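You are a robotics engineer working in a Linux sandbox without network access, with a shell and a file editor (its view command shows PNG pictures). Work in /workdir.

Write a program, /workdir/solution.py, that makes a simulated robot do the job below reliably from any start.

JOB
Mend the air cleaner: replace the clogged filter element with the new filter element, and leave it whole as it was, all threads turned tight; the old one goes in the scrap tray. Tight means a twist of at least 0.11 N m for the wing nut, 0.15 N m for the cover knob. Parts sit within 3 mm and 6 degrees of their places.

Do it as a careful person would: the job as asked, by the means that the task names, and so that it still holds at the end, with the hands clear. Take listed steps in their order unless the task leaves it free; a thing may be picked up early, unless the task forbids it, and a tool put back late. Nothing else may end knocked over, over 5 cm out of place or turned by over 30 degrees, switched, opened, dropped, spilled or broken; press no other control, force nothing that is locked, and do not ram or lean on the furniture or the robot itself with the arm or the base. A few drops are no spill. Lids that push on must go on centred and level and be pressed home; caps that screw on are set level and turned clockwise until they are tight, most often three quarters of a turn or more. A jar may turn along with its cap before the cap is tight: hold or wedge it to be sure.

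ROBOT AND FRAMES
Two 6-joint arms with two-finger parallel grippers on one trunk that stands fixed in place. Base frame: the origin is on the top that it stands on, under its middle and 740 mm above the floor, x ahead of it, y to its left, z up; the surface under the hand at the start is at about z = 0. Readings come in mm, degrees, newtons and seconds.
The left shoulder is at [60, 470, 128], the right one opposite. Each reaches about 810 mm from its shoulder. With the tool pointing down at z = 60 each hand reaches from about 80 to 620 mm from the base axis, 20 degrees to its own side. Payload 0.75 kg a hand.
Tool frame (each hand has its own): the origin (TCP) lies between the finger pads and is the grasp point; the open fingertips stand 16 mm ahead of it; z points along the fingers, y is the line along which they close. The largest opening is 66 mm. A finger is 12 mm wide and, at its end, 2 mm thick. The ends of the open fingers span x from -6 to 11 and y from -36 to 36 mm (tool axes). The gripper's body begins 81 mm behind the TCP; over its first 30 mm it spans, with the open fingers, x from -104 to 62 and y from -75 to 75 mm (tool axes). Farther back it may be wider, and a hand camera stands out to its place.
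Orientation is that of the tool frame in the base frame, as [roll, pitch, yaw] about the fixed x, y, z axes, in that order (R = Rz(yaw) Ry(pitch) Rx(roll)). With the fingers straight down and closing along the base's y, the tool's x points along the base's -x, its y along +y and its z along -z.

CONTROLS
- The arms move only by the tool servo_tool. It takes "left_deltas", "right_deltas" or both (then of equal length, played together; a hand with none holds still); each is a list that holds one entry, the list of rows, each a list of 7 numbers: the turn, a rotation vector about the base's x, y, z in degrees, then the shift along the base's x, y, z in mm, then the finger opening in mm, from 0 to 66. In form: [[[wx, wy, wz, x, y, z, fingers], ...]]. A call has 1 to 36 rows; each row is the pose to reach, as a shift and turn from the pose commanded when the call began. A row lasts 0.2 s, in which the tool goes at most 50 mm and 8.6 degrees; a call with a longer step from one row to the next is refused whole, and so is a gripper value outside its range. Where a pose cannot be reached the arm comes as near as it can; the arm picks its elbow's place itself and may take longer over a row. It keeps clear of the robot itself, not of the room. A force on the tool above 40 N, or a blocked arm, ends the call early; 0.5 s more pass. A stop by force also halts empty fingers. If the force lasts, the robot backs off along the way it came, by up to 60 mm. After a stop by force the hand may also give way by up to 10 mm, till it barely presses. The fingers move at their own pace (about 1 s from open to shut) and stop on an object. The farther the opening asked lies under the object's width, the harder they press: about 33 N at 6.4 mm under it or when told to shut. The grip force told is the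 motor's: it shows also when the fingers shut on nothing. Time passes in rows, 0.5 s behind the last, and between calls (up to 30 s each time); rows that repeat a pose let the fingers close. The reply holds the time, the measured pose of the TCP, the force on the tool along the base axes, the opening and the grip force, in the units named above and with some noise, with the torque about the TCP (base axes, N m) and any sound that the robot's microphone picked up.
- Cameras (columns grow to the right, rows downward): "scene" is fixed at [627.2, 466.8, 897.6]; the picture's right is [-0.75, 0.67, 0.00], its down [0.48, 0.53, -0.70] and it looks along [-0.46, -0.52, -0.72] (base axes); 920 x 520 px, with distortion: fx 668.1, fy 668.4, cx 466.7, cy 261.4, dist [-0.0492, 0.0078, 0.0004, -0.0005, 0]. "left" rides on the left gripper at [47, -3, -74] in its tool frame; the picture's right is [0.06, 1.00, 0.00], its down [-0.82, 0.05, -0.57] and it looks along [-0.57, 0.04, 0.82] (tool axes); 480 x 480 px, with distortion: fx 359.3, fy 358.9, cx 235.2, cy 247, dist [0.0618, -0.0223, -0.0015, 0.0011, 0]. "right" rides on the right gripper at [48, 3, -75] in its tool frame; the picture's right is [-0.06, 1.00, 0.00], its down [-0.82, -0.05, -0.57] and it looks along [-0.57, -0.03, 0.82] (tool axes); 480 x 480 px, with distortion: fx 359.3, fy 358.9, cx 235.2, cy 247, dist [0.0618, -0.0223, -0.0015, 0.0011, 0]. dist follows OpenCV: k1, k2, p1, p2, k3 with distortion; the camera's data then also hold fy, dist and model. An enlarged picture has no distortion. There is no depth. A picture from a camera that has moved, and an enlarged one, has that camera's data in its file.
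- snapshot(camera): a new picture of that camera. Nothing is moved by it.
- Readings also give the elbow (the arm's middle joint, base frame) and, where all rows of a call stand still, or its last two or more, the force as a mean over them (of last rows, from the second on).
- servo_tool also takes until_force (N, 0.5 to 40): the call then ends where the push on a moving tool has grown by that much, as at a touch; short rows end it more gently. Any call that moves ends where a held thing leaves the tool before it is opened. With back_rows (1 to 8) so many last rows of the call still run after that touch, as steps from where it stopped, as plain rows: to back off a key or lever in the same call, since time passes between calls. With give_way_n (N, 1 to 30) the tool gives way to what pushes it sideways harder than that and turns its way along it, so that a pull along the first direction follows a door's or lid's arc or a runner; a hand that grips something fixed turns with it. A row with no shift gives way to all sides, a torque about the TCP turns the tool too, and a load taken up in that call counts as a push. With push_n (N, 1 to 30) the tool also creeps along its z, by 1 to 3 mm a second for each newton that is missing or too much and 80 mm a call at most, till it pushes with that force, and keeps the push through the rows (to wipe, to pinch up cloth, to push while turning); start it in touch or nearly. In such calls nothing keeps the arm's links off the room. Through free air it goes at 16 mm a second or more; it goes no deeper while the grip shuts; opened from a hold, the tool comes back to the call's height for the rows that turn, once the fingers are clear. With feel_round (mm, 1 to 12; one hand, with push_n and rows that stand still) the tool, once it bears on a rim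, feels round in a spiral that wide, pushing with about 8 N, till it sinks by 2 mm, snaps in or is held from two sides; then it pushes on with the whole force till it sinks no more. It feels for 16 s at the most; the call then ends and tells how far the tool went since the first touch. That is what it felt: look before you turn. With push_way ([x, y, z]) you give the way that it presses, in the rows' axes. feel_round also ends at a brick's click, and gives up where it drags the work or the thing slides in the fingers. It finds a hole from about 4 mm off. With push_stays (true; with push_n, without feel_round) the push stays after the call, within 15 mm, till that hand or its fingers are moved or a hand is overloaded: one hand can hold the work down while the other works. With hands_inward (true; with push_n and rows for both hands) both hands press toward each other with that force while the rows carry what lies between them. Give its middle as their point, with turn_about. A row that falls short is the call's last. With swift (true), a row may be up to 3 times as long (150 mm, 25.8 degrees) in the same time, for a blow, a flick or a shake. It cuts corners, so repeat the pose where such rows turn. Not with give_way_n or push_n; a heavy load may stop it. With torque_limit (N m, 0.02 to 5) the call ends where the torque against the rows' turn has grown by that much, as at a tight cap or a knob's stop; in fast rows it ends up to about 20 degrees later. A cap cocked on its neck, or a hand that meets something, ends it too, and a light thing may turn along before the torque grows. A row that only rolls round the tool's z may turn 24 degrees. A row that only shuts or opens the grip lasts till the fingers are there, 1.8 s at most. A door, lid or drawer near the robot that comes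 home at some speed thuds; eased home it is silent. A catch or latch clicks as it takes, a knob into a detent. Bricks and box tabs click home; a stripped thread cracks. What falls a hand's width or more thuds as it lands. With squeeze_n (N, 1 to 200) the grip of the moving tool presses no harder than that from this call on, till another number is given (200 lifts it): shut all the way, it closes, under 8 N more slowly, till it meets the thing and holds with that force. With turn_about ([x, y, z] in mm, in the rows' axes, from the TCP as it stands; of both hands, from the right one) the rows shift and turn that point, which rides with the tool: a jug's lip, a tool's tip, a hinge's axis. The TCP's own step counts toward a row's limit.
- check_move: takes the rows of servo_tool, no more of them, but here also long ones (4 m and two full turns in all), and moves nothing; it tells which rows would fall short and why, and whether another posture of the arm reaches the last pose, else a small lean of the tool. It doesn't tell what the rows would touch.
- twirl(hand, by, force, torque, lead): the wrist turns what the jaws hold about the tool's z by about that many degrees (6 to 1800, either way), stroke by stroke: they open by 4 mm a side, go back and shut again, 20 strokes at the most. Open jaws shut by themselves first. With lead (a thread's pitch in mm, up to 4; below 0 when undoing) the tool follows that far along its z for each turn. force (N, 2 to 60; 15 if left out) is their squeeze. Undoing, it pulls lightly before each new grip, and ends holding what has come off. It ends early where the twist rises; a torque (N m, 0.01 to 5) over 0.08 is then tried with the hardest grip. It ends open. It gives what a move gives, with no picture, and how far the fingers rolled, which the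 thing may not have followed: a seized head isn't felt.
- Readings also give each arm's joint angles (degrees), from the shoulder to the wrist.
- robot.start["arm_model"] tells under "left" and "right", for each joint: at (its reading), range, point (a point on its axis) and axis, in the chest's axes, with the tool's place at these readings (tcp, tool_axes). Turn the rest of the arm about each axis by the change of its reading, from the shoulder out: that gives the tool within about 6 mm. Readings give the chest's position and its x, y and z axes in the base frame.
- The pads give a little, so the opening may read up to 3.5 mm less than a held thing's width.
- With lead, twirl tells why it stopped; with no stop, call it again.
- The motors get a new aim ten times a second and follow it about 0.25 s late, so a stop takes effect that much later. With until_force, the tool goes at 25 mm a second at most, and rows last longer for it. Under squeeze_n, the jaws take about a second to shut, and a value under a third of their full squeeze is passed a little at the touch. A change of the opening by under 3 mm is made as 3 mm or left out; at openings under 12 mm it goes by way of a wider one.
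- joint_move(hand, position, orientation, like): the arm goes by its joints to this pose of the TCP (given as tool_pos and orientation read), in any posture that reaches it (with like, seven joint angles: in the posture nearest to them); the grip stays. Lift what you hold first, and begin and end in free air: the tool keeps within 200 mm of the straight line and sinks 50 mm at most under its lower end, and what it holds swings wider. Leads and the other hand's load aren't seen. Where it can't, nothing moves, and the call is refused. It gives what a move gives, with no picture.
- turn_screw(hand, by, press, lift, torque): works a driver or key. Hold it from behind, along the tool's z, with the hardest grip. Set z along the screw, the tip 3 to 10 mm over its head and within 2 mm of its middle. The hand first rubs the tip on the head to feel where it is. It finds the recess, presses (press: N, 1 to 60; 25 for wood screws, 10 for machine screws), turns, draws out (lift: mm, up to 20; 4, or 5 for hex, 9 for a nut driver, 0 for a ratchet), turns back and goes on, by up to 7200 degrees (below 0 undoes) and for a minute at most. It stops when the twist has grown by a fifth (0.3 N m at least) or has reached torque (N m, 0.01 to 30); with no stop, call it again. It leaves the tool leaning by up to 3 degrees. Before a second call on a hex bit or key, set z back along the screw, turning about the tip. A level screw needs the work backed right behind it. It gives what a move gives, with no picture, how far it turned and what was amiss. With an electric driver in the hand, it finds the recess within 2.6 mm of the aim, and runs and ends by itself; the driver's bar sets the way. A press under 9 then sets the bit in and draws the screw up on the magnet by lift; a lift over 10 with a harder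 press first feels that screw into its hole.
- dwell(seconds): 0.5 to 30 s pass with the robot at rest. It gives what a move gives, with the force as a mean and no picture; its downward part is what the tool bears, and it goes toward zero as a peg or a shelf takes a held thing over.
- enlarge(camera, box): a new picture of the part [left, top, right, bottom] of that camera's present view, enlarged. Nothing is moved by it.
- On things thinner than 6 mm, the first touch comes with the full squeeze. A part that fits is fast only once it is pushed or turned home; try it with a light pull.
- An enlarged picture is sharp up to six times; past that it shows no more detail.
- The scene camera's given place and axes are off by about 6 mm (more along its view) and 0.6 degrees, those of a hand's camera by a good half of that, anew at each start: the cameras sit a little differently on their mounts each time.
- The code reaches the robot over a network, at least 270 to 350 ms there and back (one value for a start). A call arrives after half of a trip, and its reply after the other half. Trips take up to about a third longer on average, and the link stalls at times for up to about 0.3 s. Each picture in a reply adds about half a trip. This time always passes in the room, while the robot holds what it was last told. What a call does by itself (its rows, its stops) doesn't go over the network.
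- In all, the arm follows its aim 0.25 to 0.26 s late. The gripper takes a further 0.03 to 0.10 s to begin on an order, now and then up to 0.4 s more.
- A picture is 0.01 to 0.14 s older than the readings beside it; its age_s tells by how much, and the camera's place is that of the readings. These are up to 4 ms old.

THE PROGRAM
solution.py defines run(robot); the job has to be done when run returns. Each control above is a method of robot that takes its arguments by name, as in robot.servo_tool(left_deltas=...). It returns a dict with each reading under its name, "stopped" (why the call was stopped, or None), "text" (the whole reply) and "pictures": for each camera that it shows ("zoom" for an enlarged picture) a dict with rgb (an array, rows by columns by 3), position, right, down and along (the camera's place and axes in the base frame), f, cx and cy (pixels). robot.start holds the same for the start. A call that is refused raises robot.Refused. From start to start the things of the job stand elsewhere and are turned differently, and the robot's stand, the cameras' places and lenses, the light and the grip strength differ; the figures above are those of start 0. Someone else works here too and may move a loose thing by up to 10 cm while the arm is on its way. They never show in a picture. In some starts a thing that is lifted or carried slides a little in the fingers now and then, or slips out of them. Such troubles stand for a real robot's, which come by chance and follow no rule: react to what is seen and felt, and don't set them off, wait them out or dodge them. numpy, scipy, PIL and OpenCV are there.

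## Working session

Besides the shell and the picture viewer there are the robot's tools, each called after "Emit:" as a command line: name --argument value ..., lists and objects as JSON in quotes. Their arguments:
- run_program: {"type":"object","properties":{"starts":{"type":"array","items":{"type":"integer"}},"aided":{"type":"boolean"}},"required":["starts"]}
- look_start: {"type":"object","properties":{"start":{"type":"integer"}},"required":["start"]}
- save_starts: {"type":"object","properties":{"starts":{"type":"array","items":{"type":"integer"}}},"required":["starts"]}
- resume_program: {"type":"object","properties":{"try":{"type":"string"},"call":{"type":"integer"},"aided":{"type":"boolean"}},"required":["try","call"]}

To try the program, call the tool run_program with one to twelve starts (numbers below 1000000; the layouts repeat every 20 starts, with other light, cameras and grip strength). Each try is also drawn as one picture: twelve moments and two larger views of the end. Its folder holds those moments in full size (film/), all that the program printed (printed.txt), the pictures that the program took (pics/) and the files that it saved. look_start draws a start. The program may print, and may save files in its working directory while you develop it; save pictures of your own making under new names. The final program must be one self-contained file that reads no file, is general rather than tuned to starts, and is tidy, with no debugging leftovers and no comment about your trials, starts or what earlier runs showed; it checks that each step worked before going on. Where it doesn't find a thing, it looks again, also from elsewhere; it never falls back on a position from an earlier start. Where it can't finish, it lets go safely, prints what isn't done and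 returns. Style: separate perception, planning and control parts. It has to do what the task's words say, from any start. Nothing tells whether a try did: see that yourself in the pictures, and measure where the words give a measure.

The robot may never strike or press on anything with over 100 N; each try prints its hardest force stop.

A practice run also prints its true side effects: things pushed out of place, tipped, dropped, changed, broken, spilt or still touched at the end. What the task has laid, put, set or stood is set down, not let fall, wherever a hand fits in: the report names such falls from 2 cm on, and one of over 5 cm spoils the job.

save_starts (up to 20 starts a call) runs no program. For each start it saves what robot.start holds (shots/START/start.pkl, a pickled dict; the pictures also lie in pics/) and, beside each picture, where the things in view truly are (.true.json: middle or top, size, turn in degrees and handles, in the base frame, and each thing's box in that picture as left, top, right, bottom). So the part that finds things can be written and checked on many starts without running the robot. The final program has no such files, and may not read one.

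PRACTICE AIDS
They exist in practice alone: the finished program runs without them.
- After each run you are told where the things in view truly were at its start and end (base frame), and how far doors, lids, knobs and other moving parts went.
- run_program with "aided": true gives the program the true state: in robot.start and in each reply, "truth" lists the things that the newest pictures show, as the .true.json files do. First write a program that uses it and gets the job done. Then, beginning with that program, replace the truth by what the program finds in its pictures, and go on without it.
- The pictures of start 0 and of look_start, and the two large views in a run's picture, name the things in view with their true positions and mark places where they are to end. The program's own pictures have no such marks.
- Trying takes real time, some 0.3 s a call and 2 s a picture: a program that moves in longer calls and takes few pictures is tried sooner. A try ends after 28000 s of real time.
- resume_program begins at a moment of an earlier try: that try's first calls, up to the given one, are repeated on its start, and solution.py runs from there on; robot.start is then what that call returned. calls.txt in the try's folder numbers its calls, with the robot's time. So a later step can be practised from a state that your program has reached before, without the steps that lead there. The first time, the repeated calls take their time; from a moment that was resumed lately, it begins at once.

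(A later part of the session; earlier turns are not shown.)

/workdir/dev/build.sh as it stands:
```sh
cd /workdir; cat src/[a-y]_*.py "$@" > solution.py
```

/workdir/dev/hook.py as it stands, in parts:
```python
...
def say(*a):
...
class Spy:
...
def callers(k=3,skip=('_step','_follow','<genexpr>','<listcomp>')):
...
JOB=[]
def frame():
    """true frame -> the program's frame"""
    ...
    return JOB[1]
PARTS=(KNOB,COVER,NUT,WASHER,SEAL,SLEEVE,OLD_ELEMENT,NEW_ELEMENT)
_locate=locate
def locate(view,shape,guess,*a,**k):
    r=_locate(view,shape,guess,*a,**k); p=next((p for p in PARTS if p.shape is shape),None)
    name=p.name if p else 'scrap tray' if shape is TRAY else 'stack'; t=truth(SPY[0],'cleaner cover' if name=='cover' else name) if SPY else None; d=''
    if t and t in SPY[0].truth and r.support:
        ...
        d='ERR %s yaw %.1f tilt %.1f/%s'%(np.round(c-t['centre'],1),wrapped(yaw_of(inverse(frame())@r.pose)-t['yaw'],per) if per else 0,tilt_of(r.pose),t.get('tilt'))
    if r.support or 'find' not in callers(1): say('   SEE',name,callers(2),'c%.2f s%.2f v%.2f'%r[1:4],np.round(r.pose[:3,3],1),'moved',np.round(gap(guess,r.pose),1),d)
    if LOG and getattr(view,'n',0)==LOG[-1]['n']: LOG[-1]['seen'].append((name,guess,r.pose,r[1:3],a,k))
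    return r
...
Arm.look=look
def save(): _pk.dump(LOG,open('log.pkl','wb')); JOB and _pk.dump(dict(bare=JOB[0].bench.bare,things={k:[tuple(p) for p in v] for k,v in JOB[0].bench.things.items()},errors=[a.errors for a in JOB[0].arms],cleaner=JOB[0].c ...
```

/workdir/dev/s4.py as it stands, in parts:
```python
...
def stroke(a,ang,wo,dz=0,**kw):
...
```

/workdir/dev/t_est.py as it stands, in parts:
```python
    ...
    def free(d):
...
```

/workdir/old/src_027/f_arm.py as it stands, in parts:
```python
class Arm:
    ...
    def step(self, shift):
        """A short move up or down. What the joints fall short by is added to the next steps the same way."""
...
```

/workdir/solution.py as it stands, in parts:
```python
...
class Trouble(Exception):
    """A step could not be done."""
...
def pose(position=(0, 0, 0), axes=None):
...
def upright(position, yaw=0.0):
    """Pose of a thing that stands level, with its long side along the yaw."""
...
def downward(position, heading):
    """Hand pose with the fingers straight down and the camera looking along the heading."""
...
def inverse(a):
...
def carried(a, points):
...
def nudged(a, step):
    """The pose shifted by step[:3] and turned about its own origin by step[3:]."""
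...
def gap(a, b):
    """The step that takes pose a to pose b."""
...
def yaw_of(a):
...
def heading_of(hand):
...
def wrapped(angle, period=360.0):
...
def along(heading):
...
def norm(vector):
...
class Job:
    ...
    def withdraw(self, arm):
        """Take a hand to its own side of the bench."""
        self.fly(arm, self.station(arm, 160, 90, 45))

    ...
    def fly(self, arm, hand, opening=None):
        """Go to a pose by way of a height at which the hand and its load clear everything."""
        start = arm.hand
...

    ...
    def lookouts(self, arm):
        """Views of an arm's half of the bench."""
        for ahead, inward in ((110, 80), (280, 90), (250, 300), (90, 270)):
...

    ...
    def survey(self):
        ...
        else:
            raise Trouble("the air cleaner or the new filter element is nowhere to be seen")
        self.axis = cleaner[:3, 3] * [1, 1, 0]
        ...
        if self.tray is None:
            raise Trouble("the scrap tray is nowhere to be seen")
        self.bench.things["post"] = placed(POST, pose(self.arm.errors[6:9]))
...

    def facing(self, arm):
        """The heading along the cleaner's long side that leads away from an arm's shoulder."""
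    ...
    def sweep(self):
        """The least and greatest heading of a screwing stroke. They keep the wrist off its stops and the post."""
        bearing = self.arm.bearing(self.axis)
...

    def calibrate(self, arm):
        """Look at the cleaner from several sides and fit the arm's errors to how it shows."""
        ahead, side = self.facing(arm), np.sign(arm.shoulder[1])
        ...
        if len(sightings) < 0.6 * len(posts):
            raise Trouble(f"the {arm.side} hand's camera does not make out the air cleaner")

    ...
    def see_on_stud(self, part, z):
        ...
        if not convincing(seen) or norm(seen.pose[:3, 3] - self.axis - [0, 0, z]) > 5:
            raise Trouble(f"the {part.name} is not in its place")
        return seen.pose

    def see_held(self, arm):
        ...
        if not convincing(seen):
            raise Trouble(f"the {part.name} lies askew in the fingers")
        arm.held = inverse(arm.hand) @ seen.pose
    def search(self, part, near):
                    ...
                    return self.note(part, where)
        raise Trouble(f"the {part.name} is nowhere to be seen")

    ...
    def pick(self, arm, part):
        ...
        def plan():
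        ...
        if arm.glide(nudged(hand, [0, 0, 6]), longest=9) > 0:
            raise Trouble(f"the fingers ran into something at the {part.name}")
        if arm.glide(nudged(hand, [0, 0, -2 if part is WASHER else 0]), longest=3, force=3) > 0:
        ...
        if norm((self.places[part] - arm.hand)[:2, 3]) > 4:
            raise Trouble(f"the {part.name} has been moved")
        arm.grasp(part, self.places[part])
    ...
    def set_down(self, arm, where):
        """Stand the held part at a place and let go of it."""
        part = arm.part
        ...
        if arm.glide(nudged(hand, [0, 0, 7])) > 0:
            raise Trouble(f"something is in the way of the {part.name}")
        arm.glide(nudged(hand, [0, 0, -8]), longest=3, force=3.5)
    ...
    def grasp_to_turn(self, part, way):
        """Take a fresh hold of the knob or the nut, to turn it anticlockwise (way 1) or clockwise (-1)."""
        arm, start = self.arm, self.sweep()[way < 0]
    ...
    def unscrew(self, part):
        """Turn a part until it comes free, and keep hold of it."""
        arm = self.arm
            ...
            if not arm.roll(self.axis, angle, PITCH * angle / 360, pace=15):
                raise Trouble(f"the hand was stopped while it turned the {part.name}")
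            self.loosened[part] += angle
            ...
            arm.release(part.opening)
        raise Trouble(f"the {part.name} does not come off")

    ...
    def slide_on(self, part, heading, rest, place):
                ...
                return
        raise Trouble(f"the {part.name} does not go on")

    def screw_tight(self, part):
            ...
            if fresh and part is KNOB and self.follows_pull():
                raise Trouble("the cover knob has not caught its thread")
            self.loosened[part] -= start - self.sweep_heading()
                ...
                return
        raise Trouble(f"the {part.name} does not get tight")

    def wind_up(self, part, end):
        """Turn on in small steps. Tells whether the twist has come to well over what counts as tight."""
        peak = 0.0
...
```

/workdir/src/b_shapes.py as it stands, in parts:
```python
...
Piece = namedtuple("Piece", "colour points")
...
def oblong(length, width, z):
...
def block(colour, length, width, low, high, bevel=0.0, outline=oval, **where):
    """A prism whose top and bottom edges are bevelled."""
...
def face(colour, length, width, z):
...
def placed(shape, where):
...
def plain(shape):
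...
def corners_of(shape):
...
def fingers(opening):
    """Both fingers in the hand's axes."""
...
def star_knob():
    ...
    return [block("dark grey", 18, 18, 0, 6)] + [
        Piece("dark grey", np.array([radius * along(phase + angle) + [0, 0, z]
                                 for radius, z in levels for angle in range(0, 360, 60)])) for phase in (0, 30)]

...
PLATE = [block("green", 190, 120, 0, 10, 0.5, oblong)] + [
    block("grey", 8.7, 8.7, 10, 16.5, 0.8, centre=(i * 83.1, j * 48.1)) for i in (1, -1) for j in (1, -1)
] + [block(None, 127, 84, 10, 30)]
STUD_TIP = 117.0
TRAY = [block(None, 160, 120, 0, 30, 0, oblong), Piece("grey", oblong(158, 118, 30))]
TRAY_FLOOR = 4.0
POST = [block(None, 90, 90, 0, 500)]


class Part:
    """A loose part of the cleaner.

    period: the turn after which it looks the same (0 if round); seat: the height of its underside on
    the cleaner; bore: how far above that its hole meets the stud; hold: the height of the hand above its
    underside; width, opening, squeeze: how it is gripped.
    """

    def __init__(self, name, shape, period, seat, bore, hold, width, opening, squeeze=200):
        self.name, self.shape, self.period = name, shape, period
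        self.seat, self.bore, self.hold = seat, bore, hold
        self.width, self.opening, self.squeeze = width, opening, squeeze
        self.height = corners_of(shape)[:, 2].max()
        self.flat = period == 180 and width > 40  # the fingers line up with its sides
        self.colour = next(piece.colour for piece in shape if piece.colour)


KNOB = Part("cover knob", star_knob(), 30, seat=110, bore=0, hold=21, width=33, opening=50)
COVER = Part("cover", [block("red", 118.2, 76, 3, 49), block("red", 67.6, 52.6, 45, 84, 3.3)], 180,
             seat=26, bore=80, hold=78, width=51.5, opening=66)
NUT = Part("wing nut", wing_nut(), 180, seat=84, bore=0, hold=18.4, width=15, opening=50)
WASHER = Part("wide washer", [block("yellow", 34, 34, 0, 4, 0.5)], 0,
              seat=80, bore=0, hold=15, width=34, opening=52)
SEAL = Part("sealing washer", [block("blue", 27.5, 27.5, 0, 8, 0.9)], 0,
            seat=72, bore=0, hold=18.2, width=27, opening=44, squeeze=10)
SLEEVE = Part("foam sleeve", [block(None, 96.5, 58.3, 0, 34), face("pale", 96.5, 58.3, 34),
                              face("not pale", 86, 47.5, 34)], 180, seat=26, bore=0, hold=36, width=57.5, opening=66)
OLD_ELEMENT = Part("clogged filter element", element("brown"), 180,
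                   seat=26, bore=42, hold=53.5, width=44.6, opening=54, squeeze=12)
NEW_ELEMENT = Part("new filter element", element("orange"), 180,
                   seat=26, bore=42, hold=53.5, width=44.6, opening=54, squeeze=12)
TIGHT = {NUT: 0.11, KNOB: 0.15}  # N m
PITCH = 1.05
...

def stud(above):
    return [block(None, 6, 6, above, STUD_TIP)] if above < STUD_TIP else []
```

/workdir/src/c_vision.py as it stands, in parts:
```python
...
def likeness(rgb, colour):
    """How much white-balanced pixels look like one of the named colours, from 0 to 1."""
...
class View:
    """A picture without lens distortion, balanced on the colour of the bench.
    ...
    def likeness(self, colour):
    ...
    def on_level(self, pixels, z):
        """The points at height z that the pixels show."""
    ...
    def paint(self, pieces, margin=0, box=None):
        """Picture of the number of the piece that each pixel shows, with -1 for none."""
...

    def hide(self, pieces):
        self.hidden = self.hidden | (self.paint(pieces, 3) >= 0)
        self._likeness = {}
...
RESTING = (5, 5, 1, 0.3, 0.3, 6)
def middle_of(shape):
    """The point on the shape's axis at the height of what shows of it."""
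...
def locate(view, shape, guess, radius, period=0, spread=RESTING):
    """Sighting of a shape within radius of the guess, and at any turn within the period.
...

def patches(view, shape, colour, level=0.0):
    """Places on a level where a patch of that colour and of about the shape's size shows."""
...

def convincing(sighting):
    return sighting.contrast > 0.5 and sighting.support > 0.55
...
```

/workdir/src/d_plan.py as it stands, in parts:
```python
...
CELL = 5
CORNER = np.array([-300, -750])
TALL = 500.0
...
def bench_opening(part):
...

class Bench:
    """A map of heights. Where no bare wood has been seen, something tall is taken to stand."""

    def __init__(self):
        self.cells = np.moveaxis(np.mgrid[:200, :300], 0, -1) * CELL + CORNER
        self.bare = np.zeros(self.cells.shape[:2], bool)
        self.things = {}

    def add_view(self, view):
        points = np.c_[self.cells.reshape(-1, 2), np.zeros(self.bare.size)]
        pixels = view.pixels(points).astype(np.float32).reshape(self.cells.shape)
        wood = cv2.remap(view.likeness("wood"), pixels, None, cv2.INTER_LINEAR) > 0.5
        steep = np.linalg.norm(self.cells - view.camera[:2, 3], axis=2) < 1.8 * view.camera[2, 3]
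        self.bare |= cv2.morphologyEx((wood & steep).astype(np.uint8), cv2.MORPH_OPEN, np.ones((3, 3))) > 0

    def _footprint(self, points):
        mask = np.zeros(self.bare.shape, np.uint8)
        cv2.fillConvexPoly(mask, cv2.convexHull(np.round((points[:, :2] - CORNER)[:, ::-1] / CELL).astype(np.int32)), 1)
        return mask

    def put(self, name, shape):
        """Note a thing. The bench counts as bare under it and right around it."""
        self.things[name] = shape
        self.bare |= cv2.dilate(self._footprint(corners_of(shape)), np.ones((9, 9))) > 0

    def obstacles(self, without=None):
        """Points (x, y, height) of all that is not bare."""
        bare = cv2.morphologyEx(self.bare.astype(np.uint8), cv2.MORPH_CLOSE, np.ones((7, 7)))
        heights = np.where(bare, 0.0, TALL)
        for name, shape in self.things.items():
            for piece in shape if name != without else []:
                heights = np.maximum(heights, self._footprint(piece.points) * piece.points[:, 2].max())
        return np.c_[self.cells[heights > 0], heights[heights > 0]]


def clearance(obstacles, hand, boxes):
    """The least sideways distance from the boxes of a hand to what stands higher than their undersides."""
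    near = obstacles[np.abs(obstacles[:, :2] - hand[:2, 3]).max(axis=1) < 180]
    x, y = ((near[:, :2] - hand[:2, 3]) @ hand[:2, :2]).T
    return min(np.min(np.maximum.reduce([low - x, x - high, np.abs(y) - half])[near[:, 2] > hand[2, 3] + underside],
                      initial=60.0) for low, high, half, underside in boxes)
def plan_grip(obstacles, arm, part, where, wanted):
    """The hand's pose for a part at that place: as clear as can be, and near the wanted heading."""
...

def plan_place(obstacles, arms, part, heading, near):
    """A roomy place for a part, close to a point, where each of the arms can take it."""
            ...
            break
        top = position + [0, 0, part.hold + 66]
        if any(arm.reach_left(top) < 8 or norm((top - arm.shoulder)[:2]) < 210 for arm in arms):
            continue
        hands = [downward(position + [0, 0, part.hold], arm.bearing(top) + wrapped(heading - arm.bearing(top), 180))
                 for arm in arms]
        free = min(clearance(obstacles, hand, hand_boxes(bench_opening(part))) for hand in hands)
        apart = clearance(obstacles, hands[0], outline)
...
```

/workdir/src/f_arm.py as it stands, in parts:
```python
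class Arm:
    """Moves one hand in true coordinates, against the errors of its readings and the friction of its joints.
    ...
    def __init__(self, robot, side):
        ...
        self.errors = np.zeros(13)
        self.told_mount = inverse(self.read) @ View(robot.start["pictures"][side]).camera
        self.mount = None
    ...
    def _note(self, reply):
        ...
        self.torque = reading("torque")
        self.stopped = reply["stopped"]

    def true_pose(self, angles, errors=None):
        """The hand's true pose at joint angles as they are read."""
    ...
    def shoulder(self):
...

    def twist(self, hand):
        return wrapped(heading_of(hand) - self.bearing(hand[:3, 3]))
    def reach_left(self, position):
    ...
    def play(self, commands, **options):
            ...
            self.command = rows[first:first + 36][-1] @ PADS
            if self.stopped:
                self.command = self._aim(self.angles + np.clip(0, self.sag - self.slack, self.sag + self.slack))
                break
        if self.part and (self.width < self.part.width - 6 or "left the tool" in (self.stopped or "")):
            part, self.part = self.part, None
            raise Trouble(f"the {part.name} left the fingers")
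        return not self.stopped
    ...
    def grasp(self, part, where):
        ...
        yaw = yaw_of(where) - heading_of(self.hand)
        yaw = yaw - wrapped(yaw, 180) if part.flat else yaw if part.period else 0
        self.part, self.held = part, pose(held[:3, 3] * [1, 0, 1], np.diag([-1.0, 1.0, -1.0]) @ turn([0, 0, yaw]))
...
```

View /tmp/a.png

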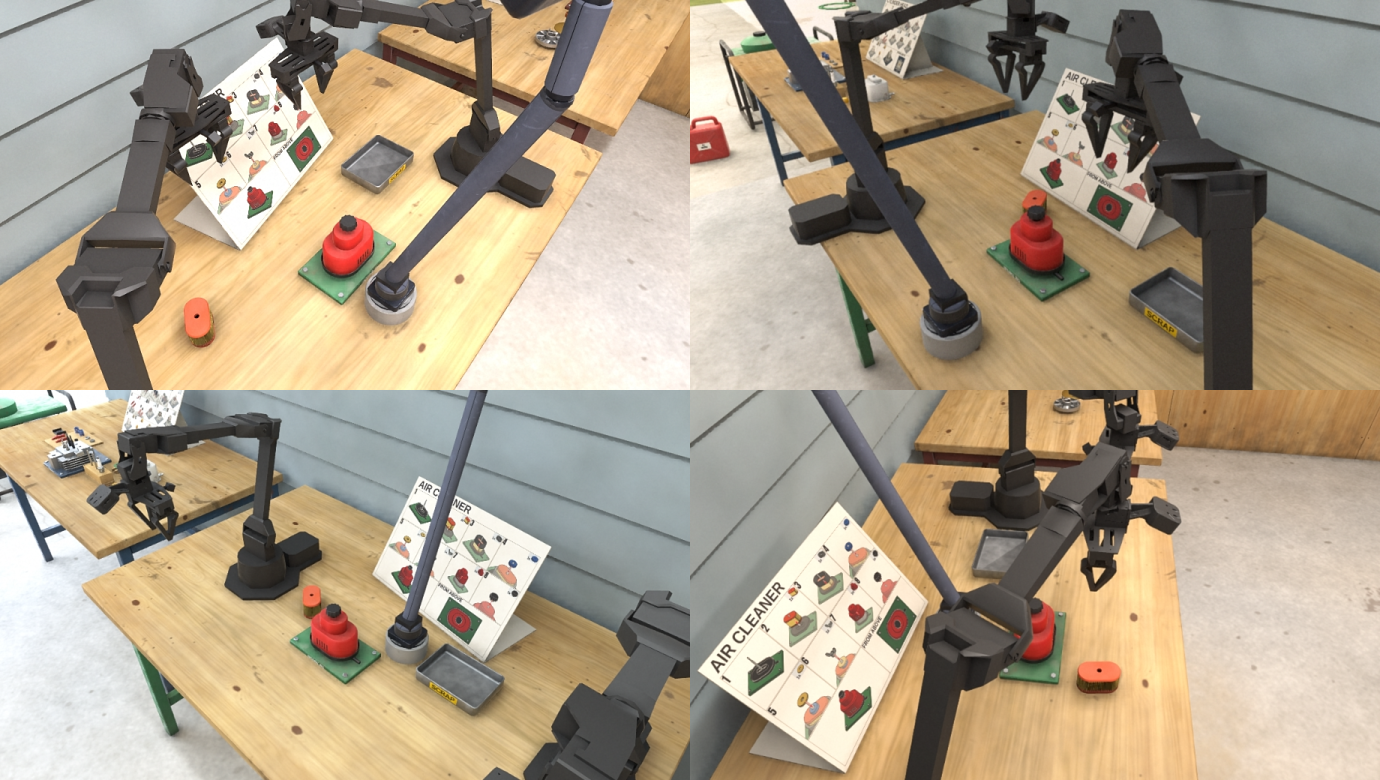

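```bash
cd /workdir
python - <<'E'
p='src/b_shapes.py'; s=open(p).read()
old=s[s.index('STUD_TIP = 117.0'):s.index('KNOB = Part(')]
new='''STUD_TIP = 117.0
TRAY_FLOOR = 4.0


class Thing:
    """period is the turn after which it looks the same (0 if it is round); colour is what it is sought by."""

    def __init__(self, name, shape, period, colour=None):
        self.name, self.shape, self.period = name, shape, period
        self.height = corners_of(shape)[:, 2].max()
        self.colour = colour or next((piece.colour for piece in shape if piece.colour), None)


class Part(Thing):
    """A loose part of the cleaner.

    seat: the height of its underside on the cleaner; bore: how far above that its hole meets the stud;
    hold: the height of the hand above its underside; width, opening, squeeze: how it is gripped.
    """

    def __init__(self, name, shape, period, seat, bore, hold, width, opening, squeeze=200):
        super().__init__(name, shape, period)
        self.seat, self.bore, self.hold = seat, bore, hold
        self.width, self.opening, self.squeeze = width, opening, squeeze
        self.bulky = width > 40  # the fingers line up with its sides, and it blocks the hand's view


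'''
s=s.replace(old,new)
old=s[s.index('SLEEVE = Part('):s.index('OLD_ELEMENT = Part(')]
s=s.replace(old,'')
old=s[s.index('TIGHT = {'):s.index('def stud(')]
new='''PARTS = (KNOB, COVER, NUT, WASHER, SEAL, OLD_ELEMENT, NEW_ELEMENT)
TIGHT = {NUT: 0.11, KNOB: 0.15}  # N m
PITCH, THREAD_LENGTH = 1.05, 6.8

SLEEVE = Thing("foam sleeve", [block(None, 96.5, 58.3, 0, 34), face("pale", 96.5, 58.3, 34),
                               face("not pale", 86, 47.5, 34)], 180)
CLEANER = Thing("air cleaner", PLATE + placed(COVER.shape, pose([0, 0, COVER.seat]))
                + placed(KNOB.shape, pose([0, 0, KNOB.seat])), 180, "red")
TRAY = Thing("scrap tray", [block(None, 160, 120, 0, 30, 0, oblong), Piece("grey", oblong(158, 118, 30))], 180)
POST = Thing("post", [block(None, 90, 90, 0, 500)], 0)
RESERVED = Thing("room for the old element", plain(OLD_ELEMENT.shape), 180)


'''
s=s.replace(old,new)
s=s.replace('''        Piece("dark grey", np.array([radius * along(phase + angle) + [0, 0, z]
                                 for radius, z in levels for angle in range(0, 360, 60)])) for phase in (0, 30)]''','''        Piece("dark grey", np.array([radius * along(phase + angle) + [0, 0, z]
                                     for radius, z in levels for angle in range(0, 360, 60)])) for phase in (0, 30)]''')
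open(p,'w').write(s)

p='src/c_vision.py'; s=open(p).read()
old=s[s.index('def patches('):s.index('def convincing')]
new='''def patches(view, thing):
    """Places on the bench where a patch of a thing's colour and of about its size shows."""
    coloured = [piece for piece in thing.shape if piece.colour == thing.colour]
    middle = middle_of(coloured)
    mask = cv2.morphologyEx((view.likeness(thing.colour) > 0.5).astype(np.uint8), cv2.MORPH_CLOSE, np.ones((3, 3)))
    _, _, boxes, centres = cv2.connectedComponentsWithStats(mask)
    found = []
    for area, centre in zip(boxes[1:, cv2.CC_STAT_AREA], centres[1:]):
        place = view.on_level(centre, middle[2])[0] - middle
        if area >= 20 and norm(place) < 650:
            if 0.25 < area / max(1, np.sum(view.paint(placed(coloured, pose(place))) >= 0)) < 2.5:
                found.append(place)
    return found


def find(view, thing, near=None, spread=RESTING):
    """The pose of a thing that stands on the bench anywhere in the view, or None."""
    places = patches(view, thing)
    if near is not None:
        places.sort(key=lambda place: norm(place - near[:3, 3]))
    radius = np.ptp(corners_of(thing.shape)[:, 1]) / 2
    for place in places[:8]:
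        guess = upright(place, 0 if near is None else yaw_of(near))
        sighting = locate(view, thing.shape, guess, radius, thing.period, spread)
        if sighting.contrast > 0.65 and sighting.support > 0.7 and sighting.share > 0.8:
            return sighting.pose
    return None


'''
s=s.replace(old,new)
s=s.replace('''    def hide(self, pieces):
        self.hidden = self.hidden | (self.paint(pieces, 3) >= 0)''','''    def hide(self, pieces, margin=3):
        self.hidden = self.hidden | (self.paint(pieces, margin) >= 0)''')
open(p,'w').write(s)

p='src/d_plan.py'; s=open(p).read()
old=s[s.index('class Bench:'):s.index('def clearance(')]
new='''class Bench:
    """The poses of the things on the bench, and a map of where bare wood has been seen."""

    def __init__(self):
        self.cells = np.moveaxis(np.mgrid[:200, :300], 0, -1) * CELL + CORNER
        self.bare = np.zeros(self.cells.shape[:2], bool)
        self.places = {}

    def _cells_under(self, view, mask):
        """The cells that the marked pixels of a view show, without specks."""
        points = np.c_[self.cells.reshape(-1, 2), np.zeros(self.bare.size)]
        pixels = view.pixels(points).astype(np.float32).reshape(self.cells.shape)
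        marked = cv2.remap(mask.astype(np.float32), pixels, None, cv2.INTER_LINEAR) > 0.5
        steep = np.linalg.norm(self.cells - view.camera[:2, 3], axis=2) < 1.8 * view.camera[2, 3]
        return cv2.morphologyEx((marked & steep).astype(np.uint8), cv2.MORPH_OPEN, np.ones((3, 3))) > 0

    def _footprint(self, points):
        mask = np.zeros(self.bare.shape, np.uint8)
        cv2.fillConvexPoly(mask, cv2.convexHull(np.round((points[:, :2] - CORNER)[:, ::-1] / CELL).astype(np.int32)), 1)
        return mask

    def _pieces(self, without=()):
        return [piece for thing, where in self.places.items() if thing not in without
                for piece in placed(thing.shape, where)]

    def add_view(self, view):
        self.bare |= self._cells_under(view, view.likeness("wood"))

    def surprises(self, view, position):
        """The cells around a position that count as bare but show something that is not on the map."""
        unknown = (view.likeness("wood") < 0.5) & ~view.hidden & (view.paint(self._pieces([RESERVED]), 10) < 0)
        return self._cells_under(view, unknown) & self.bare & (np.linalg.norm(self.cells - position[:2], axis=2) < 120)

    def put(self, thing, where):
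        """Note where a thing has been seen, if it has. The bench counts as bare under it and right around it."""
        if where is not None:
            self.places[thing] = where
            self.bare |= cv2.dilate(self._footprint(carried(where, corners_of(thing.shape))), np.ones((7, 7))) > 0

    def obstacles(self, *without):
        """Points (x, y, height) of the things. Where no bare wood has been seen, something tall is taken to stand."""
        bare = cv2.morphologyEx(self.bare.astype(np.uint8), cv2.MORPH_CLOSE, np.ones((7, 7)))
        heights = np.where(bare, 0.0, TALL)
        for piece in self._pieces(without):
            heights = np.maximum(heights, self._footprint(piece.points) * piece.points[:, 2].max())
        return np.c_[self.cells[heights > 0], heights[heights > 0]]


'''
s=s.replace(old,new)
s=s.replace("np.ones((7, 7))) > 0\n\n    def obstacles","np.ones((9, 9))) > 0\n\n    def obstacles")
s=s.replace('''def plan_place(obstacles''','''def can_take(arm, part, position, margin=0):
    top = position + [0, 0, part.hold + 66]
    return arm.reach_left(top) > margin and norm((top - arm.shoulder)[:2]) > 130 + 10 * margin


def plan_place(obstacles''')
s=s.replace('''        top = position + [0, 0, part.hold + 66]
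        if any(arm.reach_left(top) < 8 or norm((top - arm.shoulder)[:2]) < 210 for arm in arms):
            continue
        hands = [downward(position + [0, 0, part.hold], arm.bearing(top) + wrapped(heading - arm.bearing(top), 180))
                 for arm in arms]
''','''        if not all(can_take(arm, part, position, 8) for arm in arms):
            continue
        hands = [downward(position + [0, 0, part.hold], arm.facing(position, heading)) for arm in arms]
''')
open(p,'w').write(s)

p='src/f_arm.py'; s=open(p).read()
s=s.replace('''        self.stopped = reply["stopped"]
''','''        self.stopped = reply["stopped"]
        self.fell_short = "out of reach" in reply["text"]
''')
s=s.replace('''            if self.stopped:
                self.command = self._aim(self.angles + np.clip(0, self.sag - self.slack, self.sag + self.slack))
                break
        if self.part and (self.width < self.part.width - 6 or "left the tool" in (self.stopped or "")):''','''            if self.stopped:
                self.command = self._aim(self.angles + np.clip(0, self.sag - self.slack, self.sag + self.slack))
                break
            if self.fell_short:
                self.command = self._aim(self.angles + np.clip(self._lag(), self.sag - self.slack, self.sag + self.slack))
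        if self.part and (self.width < 1.5 or "left the tool" in (self.stopped or "")):''')
s=s.replace('''    def twist(self, hand):''','''    def facing(self, position, yaw):
        """Of the two headings along a yaw, the one that leads away from the shoulder."""
        bearing = self.bearing(position)
        return bearing + wrapped(yaw - bearing, 180)

    def twist(self, hand):''')
s=s.replace('part.flat','part.bulky')
open(p,'w').write(s)
E
cat > src/g_job.py <<'E'


# ======================================================================
# The job
# ======================================================================

LOOSELY = (10, 10, 10, 3, 3, 6)
CLEAR_HEIGHT = 140.0
NOT_HOME = 3.0  # a part that sits higher than this over its seat has not gone on


class Workplace:
    """Takes the two arms about the bench and keeps track of what lies where."""

    def __init__(self, robot):
        self.robot = robot
        self.arms = [Arm(robot, side) for side in ("left", "right")]
        self.bench = Bench()
        self.busy = None  # the arm that is out over the bench
        self.arm = self.cleaner = self.axis = self.heading = None

    # ---- Moving about ----

    def other(self, arm):
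        return self.arms[arm is self.arms[0]]

    @staticmethod
    def station(arm, ahead, inward, swing):
        side = np.sign(arm.shoulder[1])
        return downward(arm.shoulder + [ahead, -side * inward, 170], -side * swing)

    def withdraw(self, arm):
        """Take a hand to its own side of the bench."""
        self.fly(arm, self.station(arm, 160, 90, 45))
        self.busy = None

    def fly(self, arm, hand, opening=None):
        """Go to a pose by way of a height at which the hand and its load clear everything."""
        if self.busy is self.other(arm):
            self.withdraw(self.busy)
        self.busy, start = arm, arm.hand
        height = CLEAR_HEIGHT + (arm.part.hold if arm.part else 25)
        route = []
        if norm((hand - start)[:2, 3]) > 15 or abs(arm.twist(hand) - arm.twist(start)) > 15:
            route = [arm.within_reach(nudged(end, [0, 0, height - end[2, 3]]))
                     for end in (start, hand) if end[2, 3] < height - 2]
        arm.travel(*route, hand, opening=None if arm.part else opening)

    def approach(self, arm, hand, height, opening=None):
        self.fly(arm, nudged(hand, [0, 0, height + 21]), opening)
        arm.hover(hand, height)

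    # ---- Looking about ----

    def view_from(self, arm, hand):
        self.fly(arm, arm.within_reach(hand), 66)
        view = arm.look()
        if arm.part:
            view.hide(placed(arm.part.shape, arm.load), 20)
        return view

    def view_of(self, arm, where, swing=0):
        """A view from above of a place on the bench."""
        heading = arm.bearing(where[:3, 3]) + swing
        return self.view_from(arm, downward(np.r_[where[:2, 3], 220] - 65 * along(heading), heading))

    def lookouts(self, arm):
        """Views of an arm's half of the bench."""
        for ahead, inward in ((110, 80), (280, 90), (250, 300), (90, 270)):
            yield self.view_from(arm, self.station(arm, ahead, inward, 90))

    def first_views(self):
        yield View(self.robot.snapshot(camera="scene")["pictures"]["scene"])
        for arm in self.arms:
            yield from self.lookouts(arm)

    def search_views(self, arm, near):
        for swing in (0, 70, -70):
            yield self.view_of(arm, near, swing)
        for each in (arm, self.other(arm)):
            yield from self.lookouts(each)

    def survey(self):
        """Find the things, choose the arm that works on the cleaner and learn the errors of both arms."""
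        for arm in self.arms:
            self.withdraw(arm)
        cleaner = spare = None
        for view in self.first_views():
            cleaner = find(view, CLEANER, spread=LOOSELY) if cleaner is None else cleaner
            spare = find(view, NEW_ELEMENT, spread=LOOSELY) if spare is None else spare
            if cleaner is not None and spare is not None:
                break
        else:
            raise Trouble("the air cleaner or the new filter element is nowhere to be seen")
        self.axis = cleaner[:3, 3] * [1, 1, 0]
        self.cleaner = upright(self.axis, yaw_of(cleaner))
        self.arm = max(self.arms, key=lambda arm: min(arm.reach_left(self.axis), arm.reach_left(spare[:3, 3])))
        self.heading = self.arm.facing(self.axis, yaw_of(cleaner))
        self.bench.put(CLEANER, self.cleaner)
        self.bench.put(NEW_ELEMENT, spare)
        for arm in (self.other(self.arm), self.arm):
            self.calibrate(arm)
            for view in self.lookouts(arm):
                self.bench.add_view(view)
                for thing in (NEW_ELEMENT, TRAY):
                    self.bench.put(thing, find(view, thing, self.bench.places.get(thing)))
        self.bench.places[POST] = pose(self.arm.errors[6:9])
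        if TRAY not in self.bench.places and self.take_stock(self.other(self.arm), self.cleaner, [TRAY]):
            raise Trouble("the scrap tray is nowhere to be seen")

    def calibrate(self, arm):
        """Look at the cleaner from several sides and fit the arm's errors to how it shows."""
        ahead, side = arm.facing(self.axis, self.heading), np.sign(arm.shoulder[1])
        posts = [(0, 110, 215), (25, 180, 185), (-25, 170, 185)]
        if arm is self.arm:
            posts += [(-45, 45, 190), (0, 20, 172), (70, 25, 185), (120, 40, 185), (155, 20, 172)]
        sightings = []
        for swing, back, z in posts:
            heading = ahead + side * swing
            view = self.view_from(arm, downward(self.axis - back * along(heading) + [0, 0, z], heading))
            radius = 15 if len(sightings) > 1 else 70
            seen = locate(view, CLEANER.shape, self.cleaner, radius, 0 if sightings else 30, LOOSELY)
            if convincing(seen):
                sightings.append((arm.angles, self.cleaner @ inverse(seen.pose) @ arm.hand))
                arm.fit_errors(sightings)
                view.camera = arm.hand @ arm.mount
                self.bench.add_view(view)
        if len(sightings) < 0.6 * len(posts):
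            raise Trouble(f"the {arm.side} hand's camera does not make out the air cleaner")

    def loose_things(self):
        return [thing for thing in (TRAY, *PARTS) if thing in self.bench.places]

    def take_stock(self, arm, near, things):
        """Look around a place, then over the whole bench, till these things are found. Returns those that are not."""
        for view in self.search_views(arm, near):
            found = {thing: find(view, thing, self.bench.places.get(thing, near)) for thing in things}
            for thing, where in found.items():
                self.bench.put(thing, where)
            self.bench.add_view(view)
            things = [thing for thing in things if found[thing] is None]
            if not things:
                break
        return things

    def checked(self, arm, plan):
        """Plan a place on the bench and look at it; plan anew if something has been moved there."""
        for _ in range(3):
            where = plan()
            surprises = self.bench.surprises(self.view_of(arm, where), where[:3, 3])
            if not surprises.any():
                return where
            self.bench.bare &= ~surprises
            self.take_stock(arm, where, self.loose_things())
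        return plan()

    def see_on_bench(self, view, thing):
        """The pose of a thing, which is sought where it was last seen and else anywhere in the view."""
        last = self.bench.places[thing]
        seen = locate(view, thing.shape, last, 12, thing.period)
        where = seen.pose if convincing(seen) else find(view, thing, last)
        if where is None:
            raise Trouble(f"the {thing.name} is not where it was")
        self.bench.put(thing, where)
        return where

    def see_held(self, arm):
        """Measure how the held part lies in the fingers. Tells whether that is anything like it should."""
        part, view = arm.part, arm.look()
        if norm(arm.load[:2, 3] - self.axis[:2]) < 10:
            view.hide(self.stud_over(part, arm.load[2, 3]))
        seen = locate(view, part.shape, arm.load, 6, 0 if part.bulky else min(part.period, 72),
                      (3, 1, 2, 0.5, 2, 1 if part.bulky else 6))
        if convincing(seen):
            arm.held = inverse(arm.hand) @ seen.pose
        return convincing(seen)

    def stud_over(self, part, z):
        """What sticks out of a part that sits at that height."""
        return placed(stud(z + (8 if part is NUT else part.height)), self.cleaner)

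    # ---- Picking up and putting down ----

    def grip_at(self, arm, part, where, heading=None):
        heading = arm.facing(self.axis, self.heading) if heading is None else heading
        return plan_grip(self.bench.obstacles(part, RESERVED), arm, part, where, heading)

    def pick(self, arm, part):
        """Take a part from the bench. What lies out of an arm's reach is brought nearer by the other arm."""
        where = self.checked(arm, lambda: self.bench.places[part])
        if not can_take(arm, part, where[:3, 3]):
            if not can_take(self.other(arm), part, where[:3, 3]):
                raise Trouble(f"the {part.name} is out of reach")
            self.pick(self.other(arm), part)
            self.park(self.other(arm))
        for _ in range(4):
            aim = self.grip_at(arm, part, self.bench.places[part])
            self.approach(arm, aim, 40, bench_opening(part))
            hand = self.grip_at(arm, part, self.see_on_bench(arm.look(), part), heading_of(aim))
            if norm(gap(aim, hand)[:3]) < 8 and abs(gap(aim, hand)[5]) < 10:
                break
        else:
            raise Trouble(f"the hand does not get over the {part.name}")
        if arm.glide(nudged(hand, [0, 0, 6]), longest=9) > 0:
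            raise Trouble(f"the fingers ran into something at the {part.name}")
        if arm.glide(nudged(hand, [0, 0, -2 if part is WASHER else 0]), longest=3, force=3) > 0:
            arm.relax()
        where = self.see_on_bench(arm.look(), part)
        if norm((where - arm.hand)[:2, 3]) > 4:
            raise Trouble(f"the {part.name} has been moved")
        arm.grasp(part, where)
        del self.bench.places[part]
        arm.rise(40)

    def set_down(self, arm, where):
        """Stand the held part at a place and let go of it."""
        part = arm.part
        heading = heading_of(self.grip_at(arm, part, where))
        self.approach(arm, arm.pose_for(where, heading), 20)
        lies_well = self.see_held(arm)
        hand = arm.pose_for(where, heading)
        if lies_well and arm.glide(nudged(hand, [0, 0, 7])) > 0:
            raise Trouble(f"something is in the way of the {part.name}")
        arm.glide(nudged(hand, [0, 0, -8]), longest=3, force=3.5)
        self.bench.put(part, upright([*arm.load[:2, 3], where[2, 3]], yaw_of(arm.load)))
        arm.release(bench_opening(part))
        arm.rise(40)
        self.see_on_bench(arm.look(), part)

    def taker_of(self, part):
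        """The arm that takes a part from the bench to where it is to end."""
        if part is OLD_ELEMENT:
            return max(self.arms, key=lambda arm: arm.reach_left(self.bench.places[TRAY][:3, 3]))
        return self.arm

    def room_for(self, arm, part):
        """A place near the cleaner where an arm can put a part down for the arm that is to take it."""
        obstacles = self.bench.obstacles(RESERVED if part is OLD_ELEMENT else None)
        if self.taker_of(part) is arm:
            return plan_place(obstacles, [arm], part, self.heading, self.axis - 60 * along(self.heading))
        return plan_place(obstacles, self.arms, part, self.heading, self.axis * [1, 0, 0])

    def park(self, arm):
        part = arm.part
        self.set_down(arm, self.checked(arm, lambda: self.room_for(arm, part)))


class Job(Workplace):
    """The work on the cleaner's stud, and the order of the steps."""

    def __init__(self, robot):
        super().__init__(robot)
        self.raised = dict.fromkeys(PARTS, 0.0)  # how far above its seat a part sits while it is on the stud
        self.homes = {}  # where each part showed on the stud, seen from the hand that was about to take it
        self.to_do = ([("take off", self.remove, part) for part in (KNOB, COVER, NUT, WASHER, SEAL, OLD_ELEMENT)]
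                      + [("fit", self.install, part) for part in (NEW_ELEMENT, SEAL, WASHER, NUT, COVER, KNOB)]
                      + [("scrap", self.scrap, OLD_ELEMENT)])

    # ---- Seeing parts on the stud ----

    def height_of(self, part):
        return part.seat + max(0.0, self.raised[part])

    def sight_on_stud(self, view, part, z):
        """The pose of a part that sits on the stud at about that height, or None."""
        seen = locate(view, part.shape, nudged(self.cleaner, [0, 0, z]), 4, 0 if part.bulky else part.period,
                      (1.5, 1.5, 1.5, 0.5, 0.5, 4))
        return seen.pose if convincing(seen) and norm(seen.pose[:3, 3] - self.axis - [0, 0, z]) < 5 else None

    def see_on_stud(self, part):
        view = self.arm.look()
        view.hide(self.stud_over(part, self.height_of(part)))
        where = self.sight_on_stud(view, part, self.height_of(part))
        if where is None:
            raise Trouble(f"the {part.name} is not in its place")
        return where

    def seek_on_stud(self, part):
        """Tells whether a part is on the stud at any height, and notes that height."""
        for swing in (0, 40):
            heading = self.heading + swing * np.sign(self.arm.shoulder[1])
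            z = max(STUD_TIP + 8, self.height_of(part) + part.hold + 35)
            self.fly(self.arm, downward(self.axis + [0, 0, z], heading), 66)
            view = self.arm.look()
            view.hide(self.stud_over(part, self.height_of(part)))
            for z in [self.height_of(part), *np.arange(part.seat, STUD_TIP - part.bore + 3, 6)]:
                if self.sight_on_stud(view, part, z) is not None:
                    self.raised[part] = z - part.seat
                    return True
        return False

    def see_sleeve(self):
        self.fly(self.arm, downward(self.axis - 15 * along(self.heading) + [0, 0, 125], self.heading), 66)
        view = self.arm.look()
        view.hide(placed(stud(OLD_ELEMENT.seat), self.cleaner))
        seen = locate(view, SLEEVE.shape, nudged(self.cleaner, [0, 0, OLD_ELEMENT.seat]), 6, 0, (3, 3, 0.5, 0.3, 0.3, 3))
        if not convincing(seen):
            raise Trouble("the foam sleeve is not in its place")
        return seen.pose

    # ---- Off the stud and onto it ----

    def over_stud(self, part, heading):
        return downward(self.axis + [0, 0, self.height_of(part) + part.hold], heading)

    def grasp_on_stud(self, part):
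        arm, hand = self.arm, self.over_stud(part, self.heading)
        self.approach(arm, hand, 28, part.opening)
        hand[:2, 3] = (hand[:2, 3] + self.see_on_stud(part)[:2, 3]) / 2
        arm.glide(nudged(hand, [0, 0, 7]))
        if arm.glide(hand, longest=3.5) > 3:
            raise Trouble(f"the fingers ran into something at the {part.name}")
        where = self.see_on_stud(part)
        self.homes.setdefault(part, where)
        arm.grasp(part, upright([*where[:2, 3], self.height_of(part)], yaw_of(where)))

    def lift_off(self, arm):
        """Draw the held part up off the stud, if it is on it. Tells whether it is free."""
        if norm(arm.load[:2, 3] - self.axis[:2]) > 15 or arm.load[2, 3] > STUD_TIP + 6:
            return True
        top = arm.pose_for(upright([*arm.load[:2, 3], STUD_TIP + 9], yaw_of(arm.load)), heading_of(arm.hand))
        return arm.glide(top, longest=8, force=10) < 3

    def slide_on(self, part, heading, home):
        """Lower the held part over the stud, feeling round in a spiral wherever it catches."""
        arm, level, count = self.arm, STUD_TIP - part.bore, 0
        self.raised[part] = THREAD_LENGTH if part in TIGHT else 0.0
        rest = self.height_of(part)

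        def hand(z):
            offset = 0.8 * np.sqrt(count) * along(137.5 * count)
            return arm.pose_for(upright(np.r_[home[:2, 3], z] + offset, yaw_of(home)), heading)

        def measure():
            if not self.see_held(arm):
                raise Trouble(f"the {part.name} lies askew in the fingers")

        for _ in range(3):
            aim = hand(level)
            self.approach(arm, aim, 13)
            measure()
            if norm(gap(aim, hand(level))) < 4:
                break
        for _ in range(20):
            arm.glide(hand(level + 4.5), longest=4.5)
            arm.trim(hand(level + 4.5))
            arm.glide(hand(rest - 5), longest=3.5, force=4)
            reached = arm.load[2, 3]
            if reached < rest + NOT_HOME:
                return measure()
            level, count = reached, count + 1 if reached > level - 4 else 0
            arm.glide(hand(level + 9), longest=9, force=10)
            measure()
        raise Trouble(f"the {part.name} does not go on")

    # ---- Threads ----

    def sweep(self):
        """The least and greatest heading of a screwing stroke. They keep the wrist off its stops and the post."""
        bearing = self.arm.bearing(self.axis)
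        middle = bearing - np.clip(bearing, -65, 65)
        return middle - 90, middle + 90

    def sweep_heading(self):
        return self.arm.bearing(self.axis) + self.arm.twist(self.arm.hand)

    def grasp_to_turn(self, part, way):
        """Take a fresh hold of the knob or the nut, to turn it anticlockwise (way 1) or clockwise (-1)."""
        arm, start = self.arm, self.sweep()[way < 0]
        hand = self.over_stud(part, start)
        if norm((hand - arm.hand)[:3, 3]) > 15 or arm.opening != part.opening:
            self.approach(arm, hand, 14, part.opening)
        else:
            arm.travel(nudged(hand, [0, 0, 12]), pace=20)
        where = upright(self.axis + [0, 0, self.height_of(part)], start)
        if part is NUT:
            wings = yaw_of(self.see_on_stud(NUT))
            heading = start + way * max(-10, (way * (wings - start) + 20) % 180 - 20)
            hand, where = self.over_stud(part, heading), upright(where[:3, 3], wings)
            if abs(heading - start) > 8:
                arm.travel(nudged(hand, [0, 0, 16]), pace=20)
            arm.grip(23)
        if arm.glide(hand, longest=4) > 3.5:
            raise Trouble(f"the fingers ran into something at the {part.name}")
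        arm.grasp(part, where)

    def follows_pull(self):
        return self.arm.glide(nudged(self.arm.hand, [0, 0, 5]), longest=2, force=5) == 0

    def unscrew(self, part):
        """Turn a part until it comes free, and keep hold of it."""
        arm = self.arm
        for _ in range(24):
            self.grasp_to_turn(part, 1)
            angle = self.sweep()[1] - self.sweep_heading()
            if not arm.roll(self.axis, angle, PITCH * angle / 360, pace=15):
                raise Trouble(f"the hand was stopped while it turned the {part.name}")
            self.raised[part] = min(self.raised[part] + PITCH * angle / 360, THREAD_LENGTH)
            if self.raised[part] > 4.4 and self.follows_pull():
                return
            arm.release(part.opening)
            if part not in self.homes and self.raised[part] > 2.5:
                self.homes[part] = self.see_on_stud(part)
        raise Trouble(f"the {part.name} does not come off")

    def screw_tight(self, part):
        arm, (end, _) = self.arm, self.sweep()
        while self.raised[part] > -3 * PITCH:
            fresh = arm.part is not None
            if not fresh:
                self.grasp_to_turn(part, -1)
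            start = self.sweep_heading()
            pace = 5 if self.raised[part] < 1.7 else 7.5 if fresh else 15
            ran = arm.roll(self.axis, end - start, PITCH * (end - start) / 360, 3 if fresh else 0, pace, torque_limit=0.12)
            tight = not ran and self.wind_up(part, end - 10)
            if fresh and part is KNOB and self.follows_pull():
                raise Trouble("the cover knob has not caught its thread")
            self.raised[part] -= PITCH * max(start - self.sweep_heading(), 30) / 360
            arm.release(part.opening)
            if tight:
                return
        raise Trouble(f"the {part.name} does not get tight")

    def wind_up(self, part, end):
        """Turn on in small steps. Tells whether the twist has come to well over what counts as tight."""
        peak = 0.0
        for _ in range(50):
            if self.sweep_heading() < end:
                break
            torque = self.arm.wind(4)
            peak = max(peak, torque)
            if peak > TIGHT[part] + 0.19 or (peak > TIGHT[part] + 0.1 and torque < 0.6 * peak):
                return True
        return False

    # ---- The steps ----

    def remove(self, part):
        if part in self.bench.places:
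            return
        if part.bulky:
            self.checked(self.arm, lambda: self.room_for(self.arm, part))
        if part in TIGHT:
            self.unscrew(part)
        else:
            self.grasp_on_stud(part)
        if not self.lift_off(self.arm):
            raise Trouble(f"the {part.name} sticks on the stud")
        self.park(self.arm)

    def install(self, part):
        arm = self.arm
        if self.raised[part] > NOT_HOME:
            self.remove(part)
        if part in self.bench.places:
            home = self.homes.get(part, self.cleaner)
            if part is NEW_ELEMENT:
                home = upright(self.homes[OLD_ELEMENT][:3, 3], yaw_of(self.see_sleeve()))
            self.pick(arm, part)
            self.slide_on(part, self.sweep()[1] if part in TIGHT else self.heading, home)
        if part in TIGHT:
            self.screw_tight(part)
        elif arm.part:
            arm.release(part.opening)
        arm.rise(35)
        if self.raised[part] > NOT_HOME or not self.seek_on_stud(part) or self.raised[part] > NOT_HOME:
            raise Trouble(f"the {part.name} has not gone home")

    def in_tray(self, part):
        """Look for the tray. Tells whether a part has been set down inside it."""
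        arm = self.taker_of(part)
        if self.take_stock(arm, self.bench.places[TRAY], [TRAY]):
            raise Trouble("the scrap tray is nowhere to be seen")
        offset = (inverse(self.bench.places[TRAY]) @ self.bench.places[part])[:2, 3]
        return self.bench.places[part][2, 3] > TRAY_FLOOR / 2 and np.all(np.abs(offset) < 40)

    def scrap(self, part):
        for _ in range(3):
            if self.in_tray(part):
                return
            arm = self.taker_of(part)
            self.pick(arm, part)
            self.set_down(arm, nudged(self.bench.places[TRAY], [0, 0, TRAY_FLOOR]))
        raise Trouble(f"the {part.name} does not get into the tray")

    # ---- Mishaps ----

    def free_hand(self, arm):
        """Put down whatever a hand holds, or leave it on the stud if it is fast there."""
        if arm.part and self.lift_off(arm):
            self.park(arm)
        elif arm.opening == 0:
            arm.release(min(66.0, arm.width + 16))

    def recover(self, part):
        """Free the hands and find out where the part and all else is now."""
        arm = self.busy or self.arm
        near = self.bench.places.get(part, arm.hand)
        for each in (arm, self.other(arm)):
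            self.free_hand(each)
        if part in self.bench.places or not self.seek_on_stud(part):
            if part in self.take_stock(arm, near, list({part, *self.loose_things()})):
                raise Trouble(f"the {part.name} is nowhere to be seen")

    def attempt(self, step, part, tries=6):
        for count in range(tries):
            try:
                if count:
                    self.recover(part)
                return step(part)
            except Trouble:
                if count == tries - 1:
                    raise

    def mend(self):
        self.survey()
        self.bench.places[RESERVED] = self.room_for(self.arm, OLD_ELEMENT)
        while self.to_do:
            self.attempt(*self.to_do[0][1:])
            self.to_do.pop(0)

    def leave(self):
        """Let go safely and take both hands away."""
        for arm in sorted(self.arms, key=lambda arm: arm is not self.busy):
            for action in (self.free_hand, self.withdraw):
                try:
                    action(arm)
                except (Trouble, self.robot.Refused) as trouble:
                    print(f"While clearing the {arm.side} hand: {trouble}.")
E
cat > src/z_run.py <<'E'


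def run(robot):
    job = Job(robot)
    try:
        job.mend()
    except (Trouble, robot.Refused) as trouble:
        print(f"Stopped because {trouble}.")
        print("Not done: " + "; ".join(f"{verb} the {part.name}" for verb, _, part in job.to_do) + ".")
    job.leave()
E
python - <<'E'
p='dev/hook.py'; s=open(p).read()
s=s.replace("PARTS=(KNOB,COVER,NUT,WASHER,SEAL,SLEEVE,OLD_ELEMENT,NEW_ELEMENT)\n","THINGS=(*PARTS,SLEEVE,TRAY)\n").replace("for p in PARTS if p.shape is shape","for p in THINGS if p.shape is shape").replace("p.name if p else 'scrap tray' if shape is TRAY else 'stack'","p.name if p else 'stack'")
s=s.replace("things={k:[tuple(p) for p in v] for k,v in JOB[0].bench.things.items()}","things={k.name:[tuple(p) for p in placed(k.shape,v)] for k,v in JOB[0].bench.places.items()}")
s=s.replace("if r.support or 'find' not in callers(1):","if r.support and (min(r[1:3])>.5 or 'find' not in callers(1)) or 'find' not in callers(1):")
s+='''_sur=Bench.surprises
def sur(s,view,p):
    r=_sur(s,view,p)
    if r.any(): say('!!! SURPRISE',callers(4),'view',view.n,'cells',r.sum(),'at',s.cells[r].mean(0),'near',p)
    return r
Bench.surprises=sur
_att=Job.attempt
def att(s,step,part):
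    say('=== STEP',step.__name__,part.name,'call',s.robot.n,'t',s.robot.t); r=_att(s,step,part)
    if step.__name__=='install':
        for t in s.robot.truth:
            if any(k in t['name'] for k in ('element','sleeve','washer','nut','cover')) and norm(carried(frame(),t['centre'])[:2]-s.axis[:2])<20:
                say('   END',t['name'],np.round(carried(frame(),t['centre'])-s.axis,1),'yaw',t['yaw'],'tilt',t.get('tilt'))
    return r
Job.attempt=att
'''
open(p,'w').write(s)
E
cat > dev/m_job.py <<'E'
def run(robot):
    robot=Spy(robot)
    try:
        j=Job(robot)
        try: j.mend(); say('DONE',robot.t)
        except (Trouble,robot.Refused) as t: say('FAILED',t)
        j.leave()
    finally: save()
E
sh dev/build.sh dev/hook.py dev/m_job.py && python -c "import os;os.chdir('/tmp');exec(open('/workdir/solution.py').read())" && grep -n "flat\|CLOSED" src/*; python -m pyflakes solution.py 2>&1 | head
```

```text
src/c_vision.py:131:    for number in np.flatnonzero(colours[:-2] != ""):
python3.13: No module named pyflakes
```

```bash
cd /workdir && python - <<'E'
p='src/g_job.py'; s=open(p).read()
old=s[s.index('    def sight_on_stud('):s.index('    def see_sleeve(')]
new='''    def sight_on_stud(self, view, part, z):
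        """The pose of a part that is taken to sit on the stud at that height, and how far off that it shows."""
        seen = locate(view, part.shape, nudged(self.cleaner, [0, 0, z]), 4, 0 if part.bulky else part.period,
                      (1.5, 1.5, 1.5, 0.5, 0.5, 4))
        return seen.pose, norm(seen.pose[:3, 3] - self.axis - [0, 0, z]) if convincing(seen) else np.inf

    def see_on_stud(self, part):
        view = self.arm.look()
        view.hide(self.stud_over(part, self.height_of(part)))
        where, miss = self.sight_on_stud(view, part, self.height_of(part))
        if miss > 5:
            raise Trouble(f"the {part.name} is not in its place")
        return where

    def seek_on_stud(self, part):
        """Tells whether a part is on the stud at any height, and notes that height."""
        expected = self.height_of(part)
        for swing in (0, 40):
            heading = self.heading + swing * np.sign(self.arm.shoulder[1])
            z = max(STUD_TIP + 12, expected + part.hold + 35)
            view = self.view_from(self.arm, downward(self.axis + [0, 0, z], heading))
            view.hide(self.stud_over(part, expected))
            miss, z = self.sight_on_stud(view, part, expected)[1], expected
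            if miss > 3:
                others = np.arange(part.seat, STUD_TIP - part.bore + 3, 6)
                miss, z = min([(miss - 1, z)] + [(self.sight_on_stud(view, part, z)[1], z) for z in others])
            if miss < 4:
                self.raised[part] = z - part.seat
                return True
        return False

'''
s=s.replace(old,new)
s=s.replace('''        arm.rise(35)
        if self.raised[part] > NOT_HOME or not self.seek_on_stud(part) or self.raised[part] > NOT_HOME:''','''        if not self.seek_on_stud(part) or self.raised[part] > NOT_HOME:''')
s=s.replace('''        elif arm.part:
            arm.release(part.opening)
        if not self.seek''','''        elif arm.part:
            arm.release(part.opening)
        arm.rise(25)
        if not self.seek''')
open(p,'w').write(s)
E
sh dev/build.sh dev/hook.py dev/m_job.py
```

```text
(no output)
```

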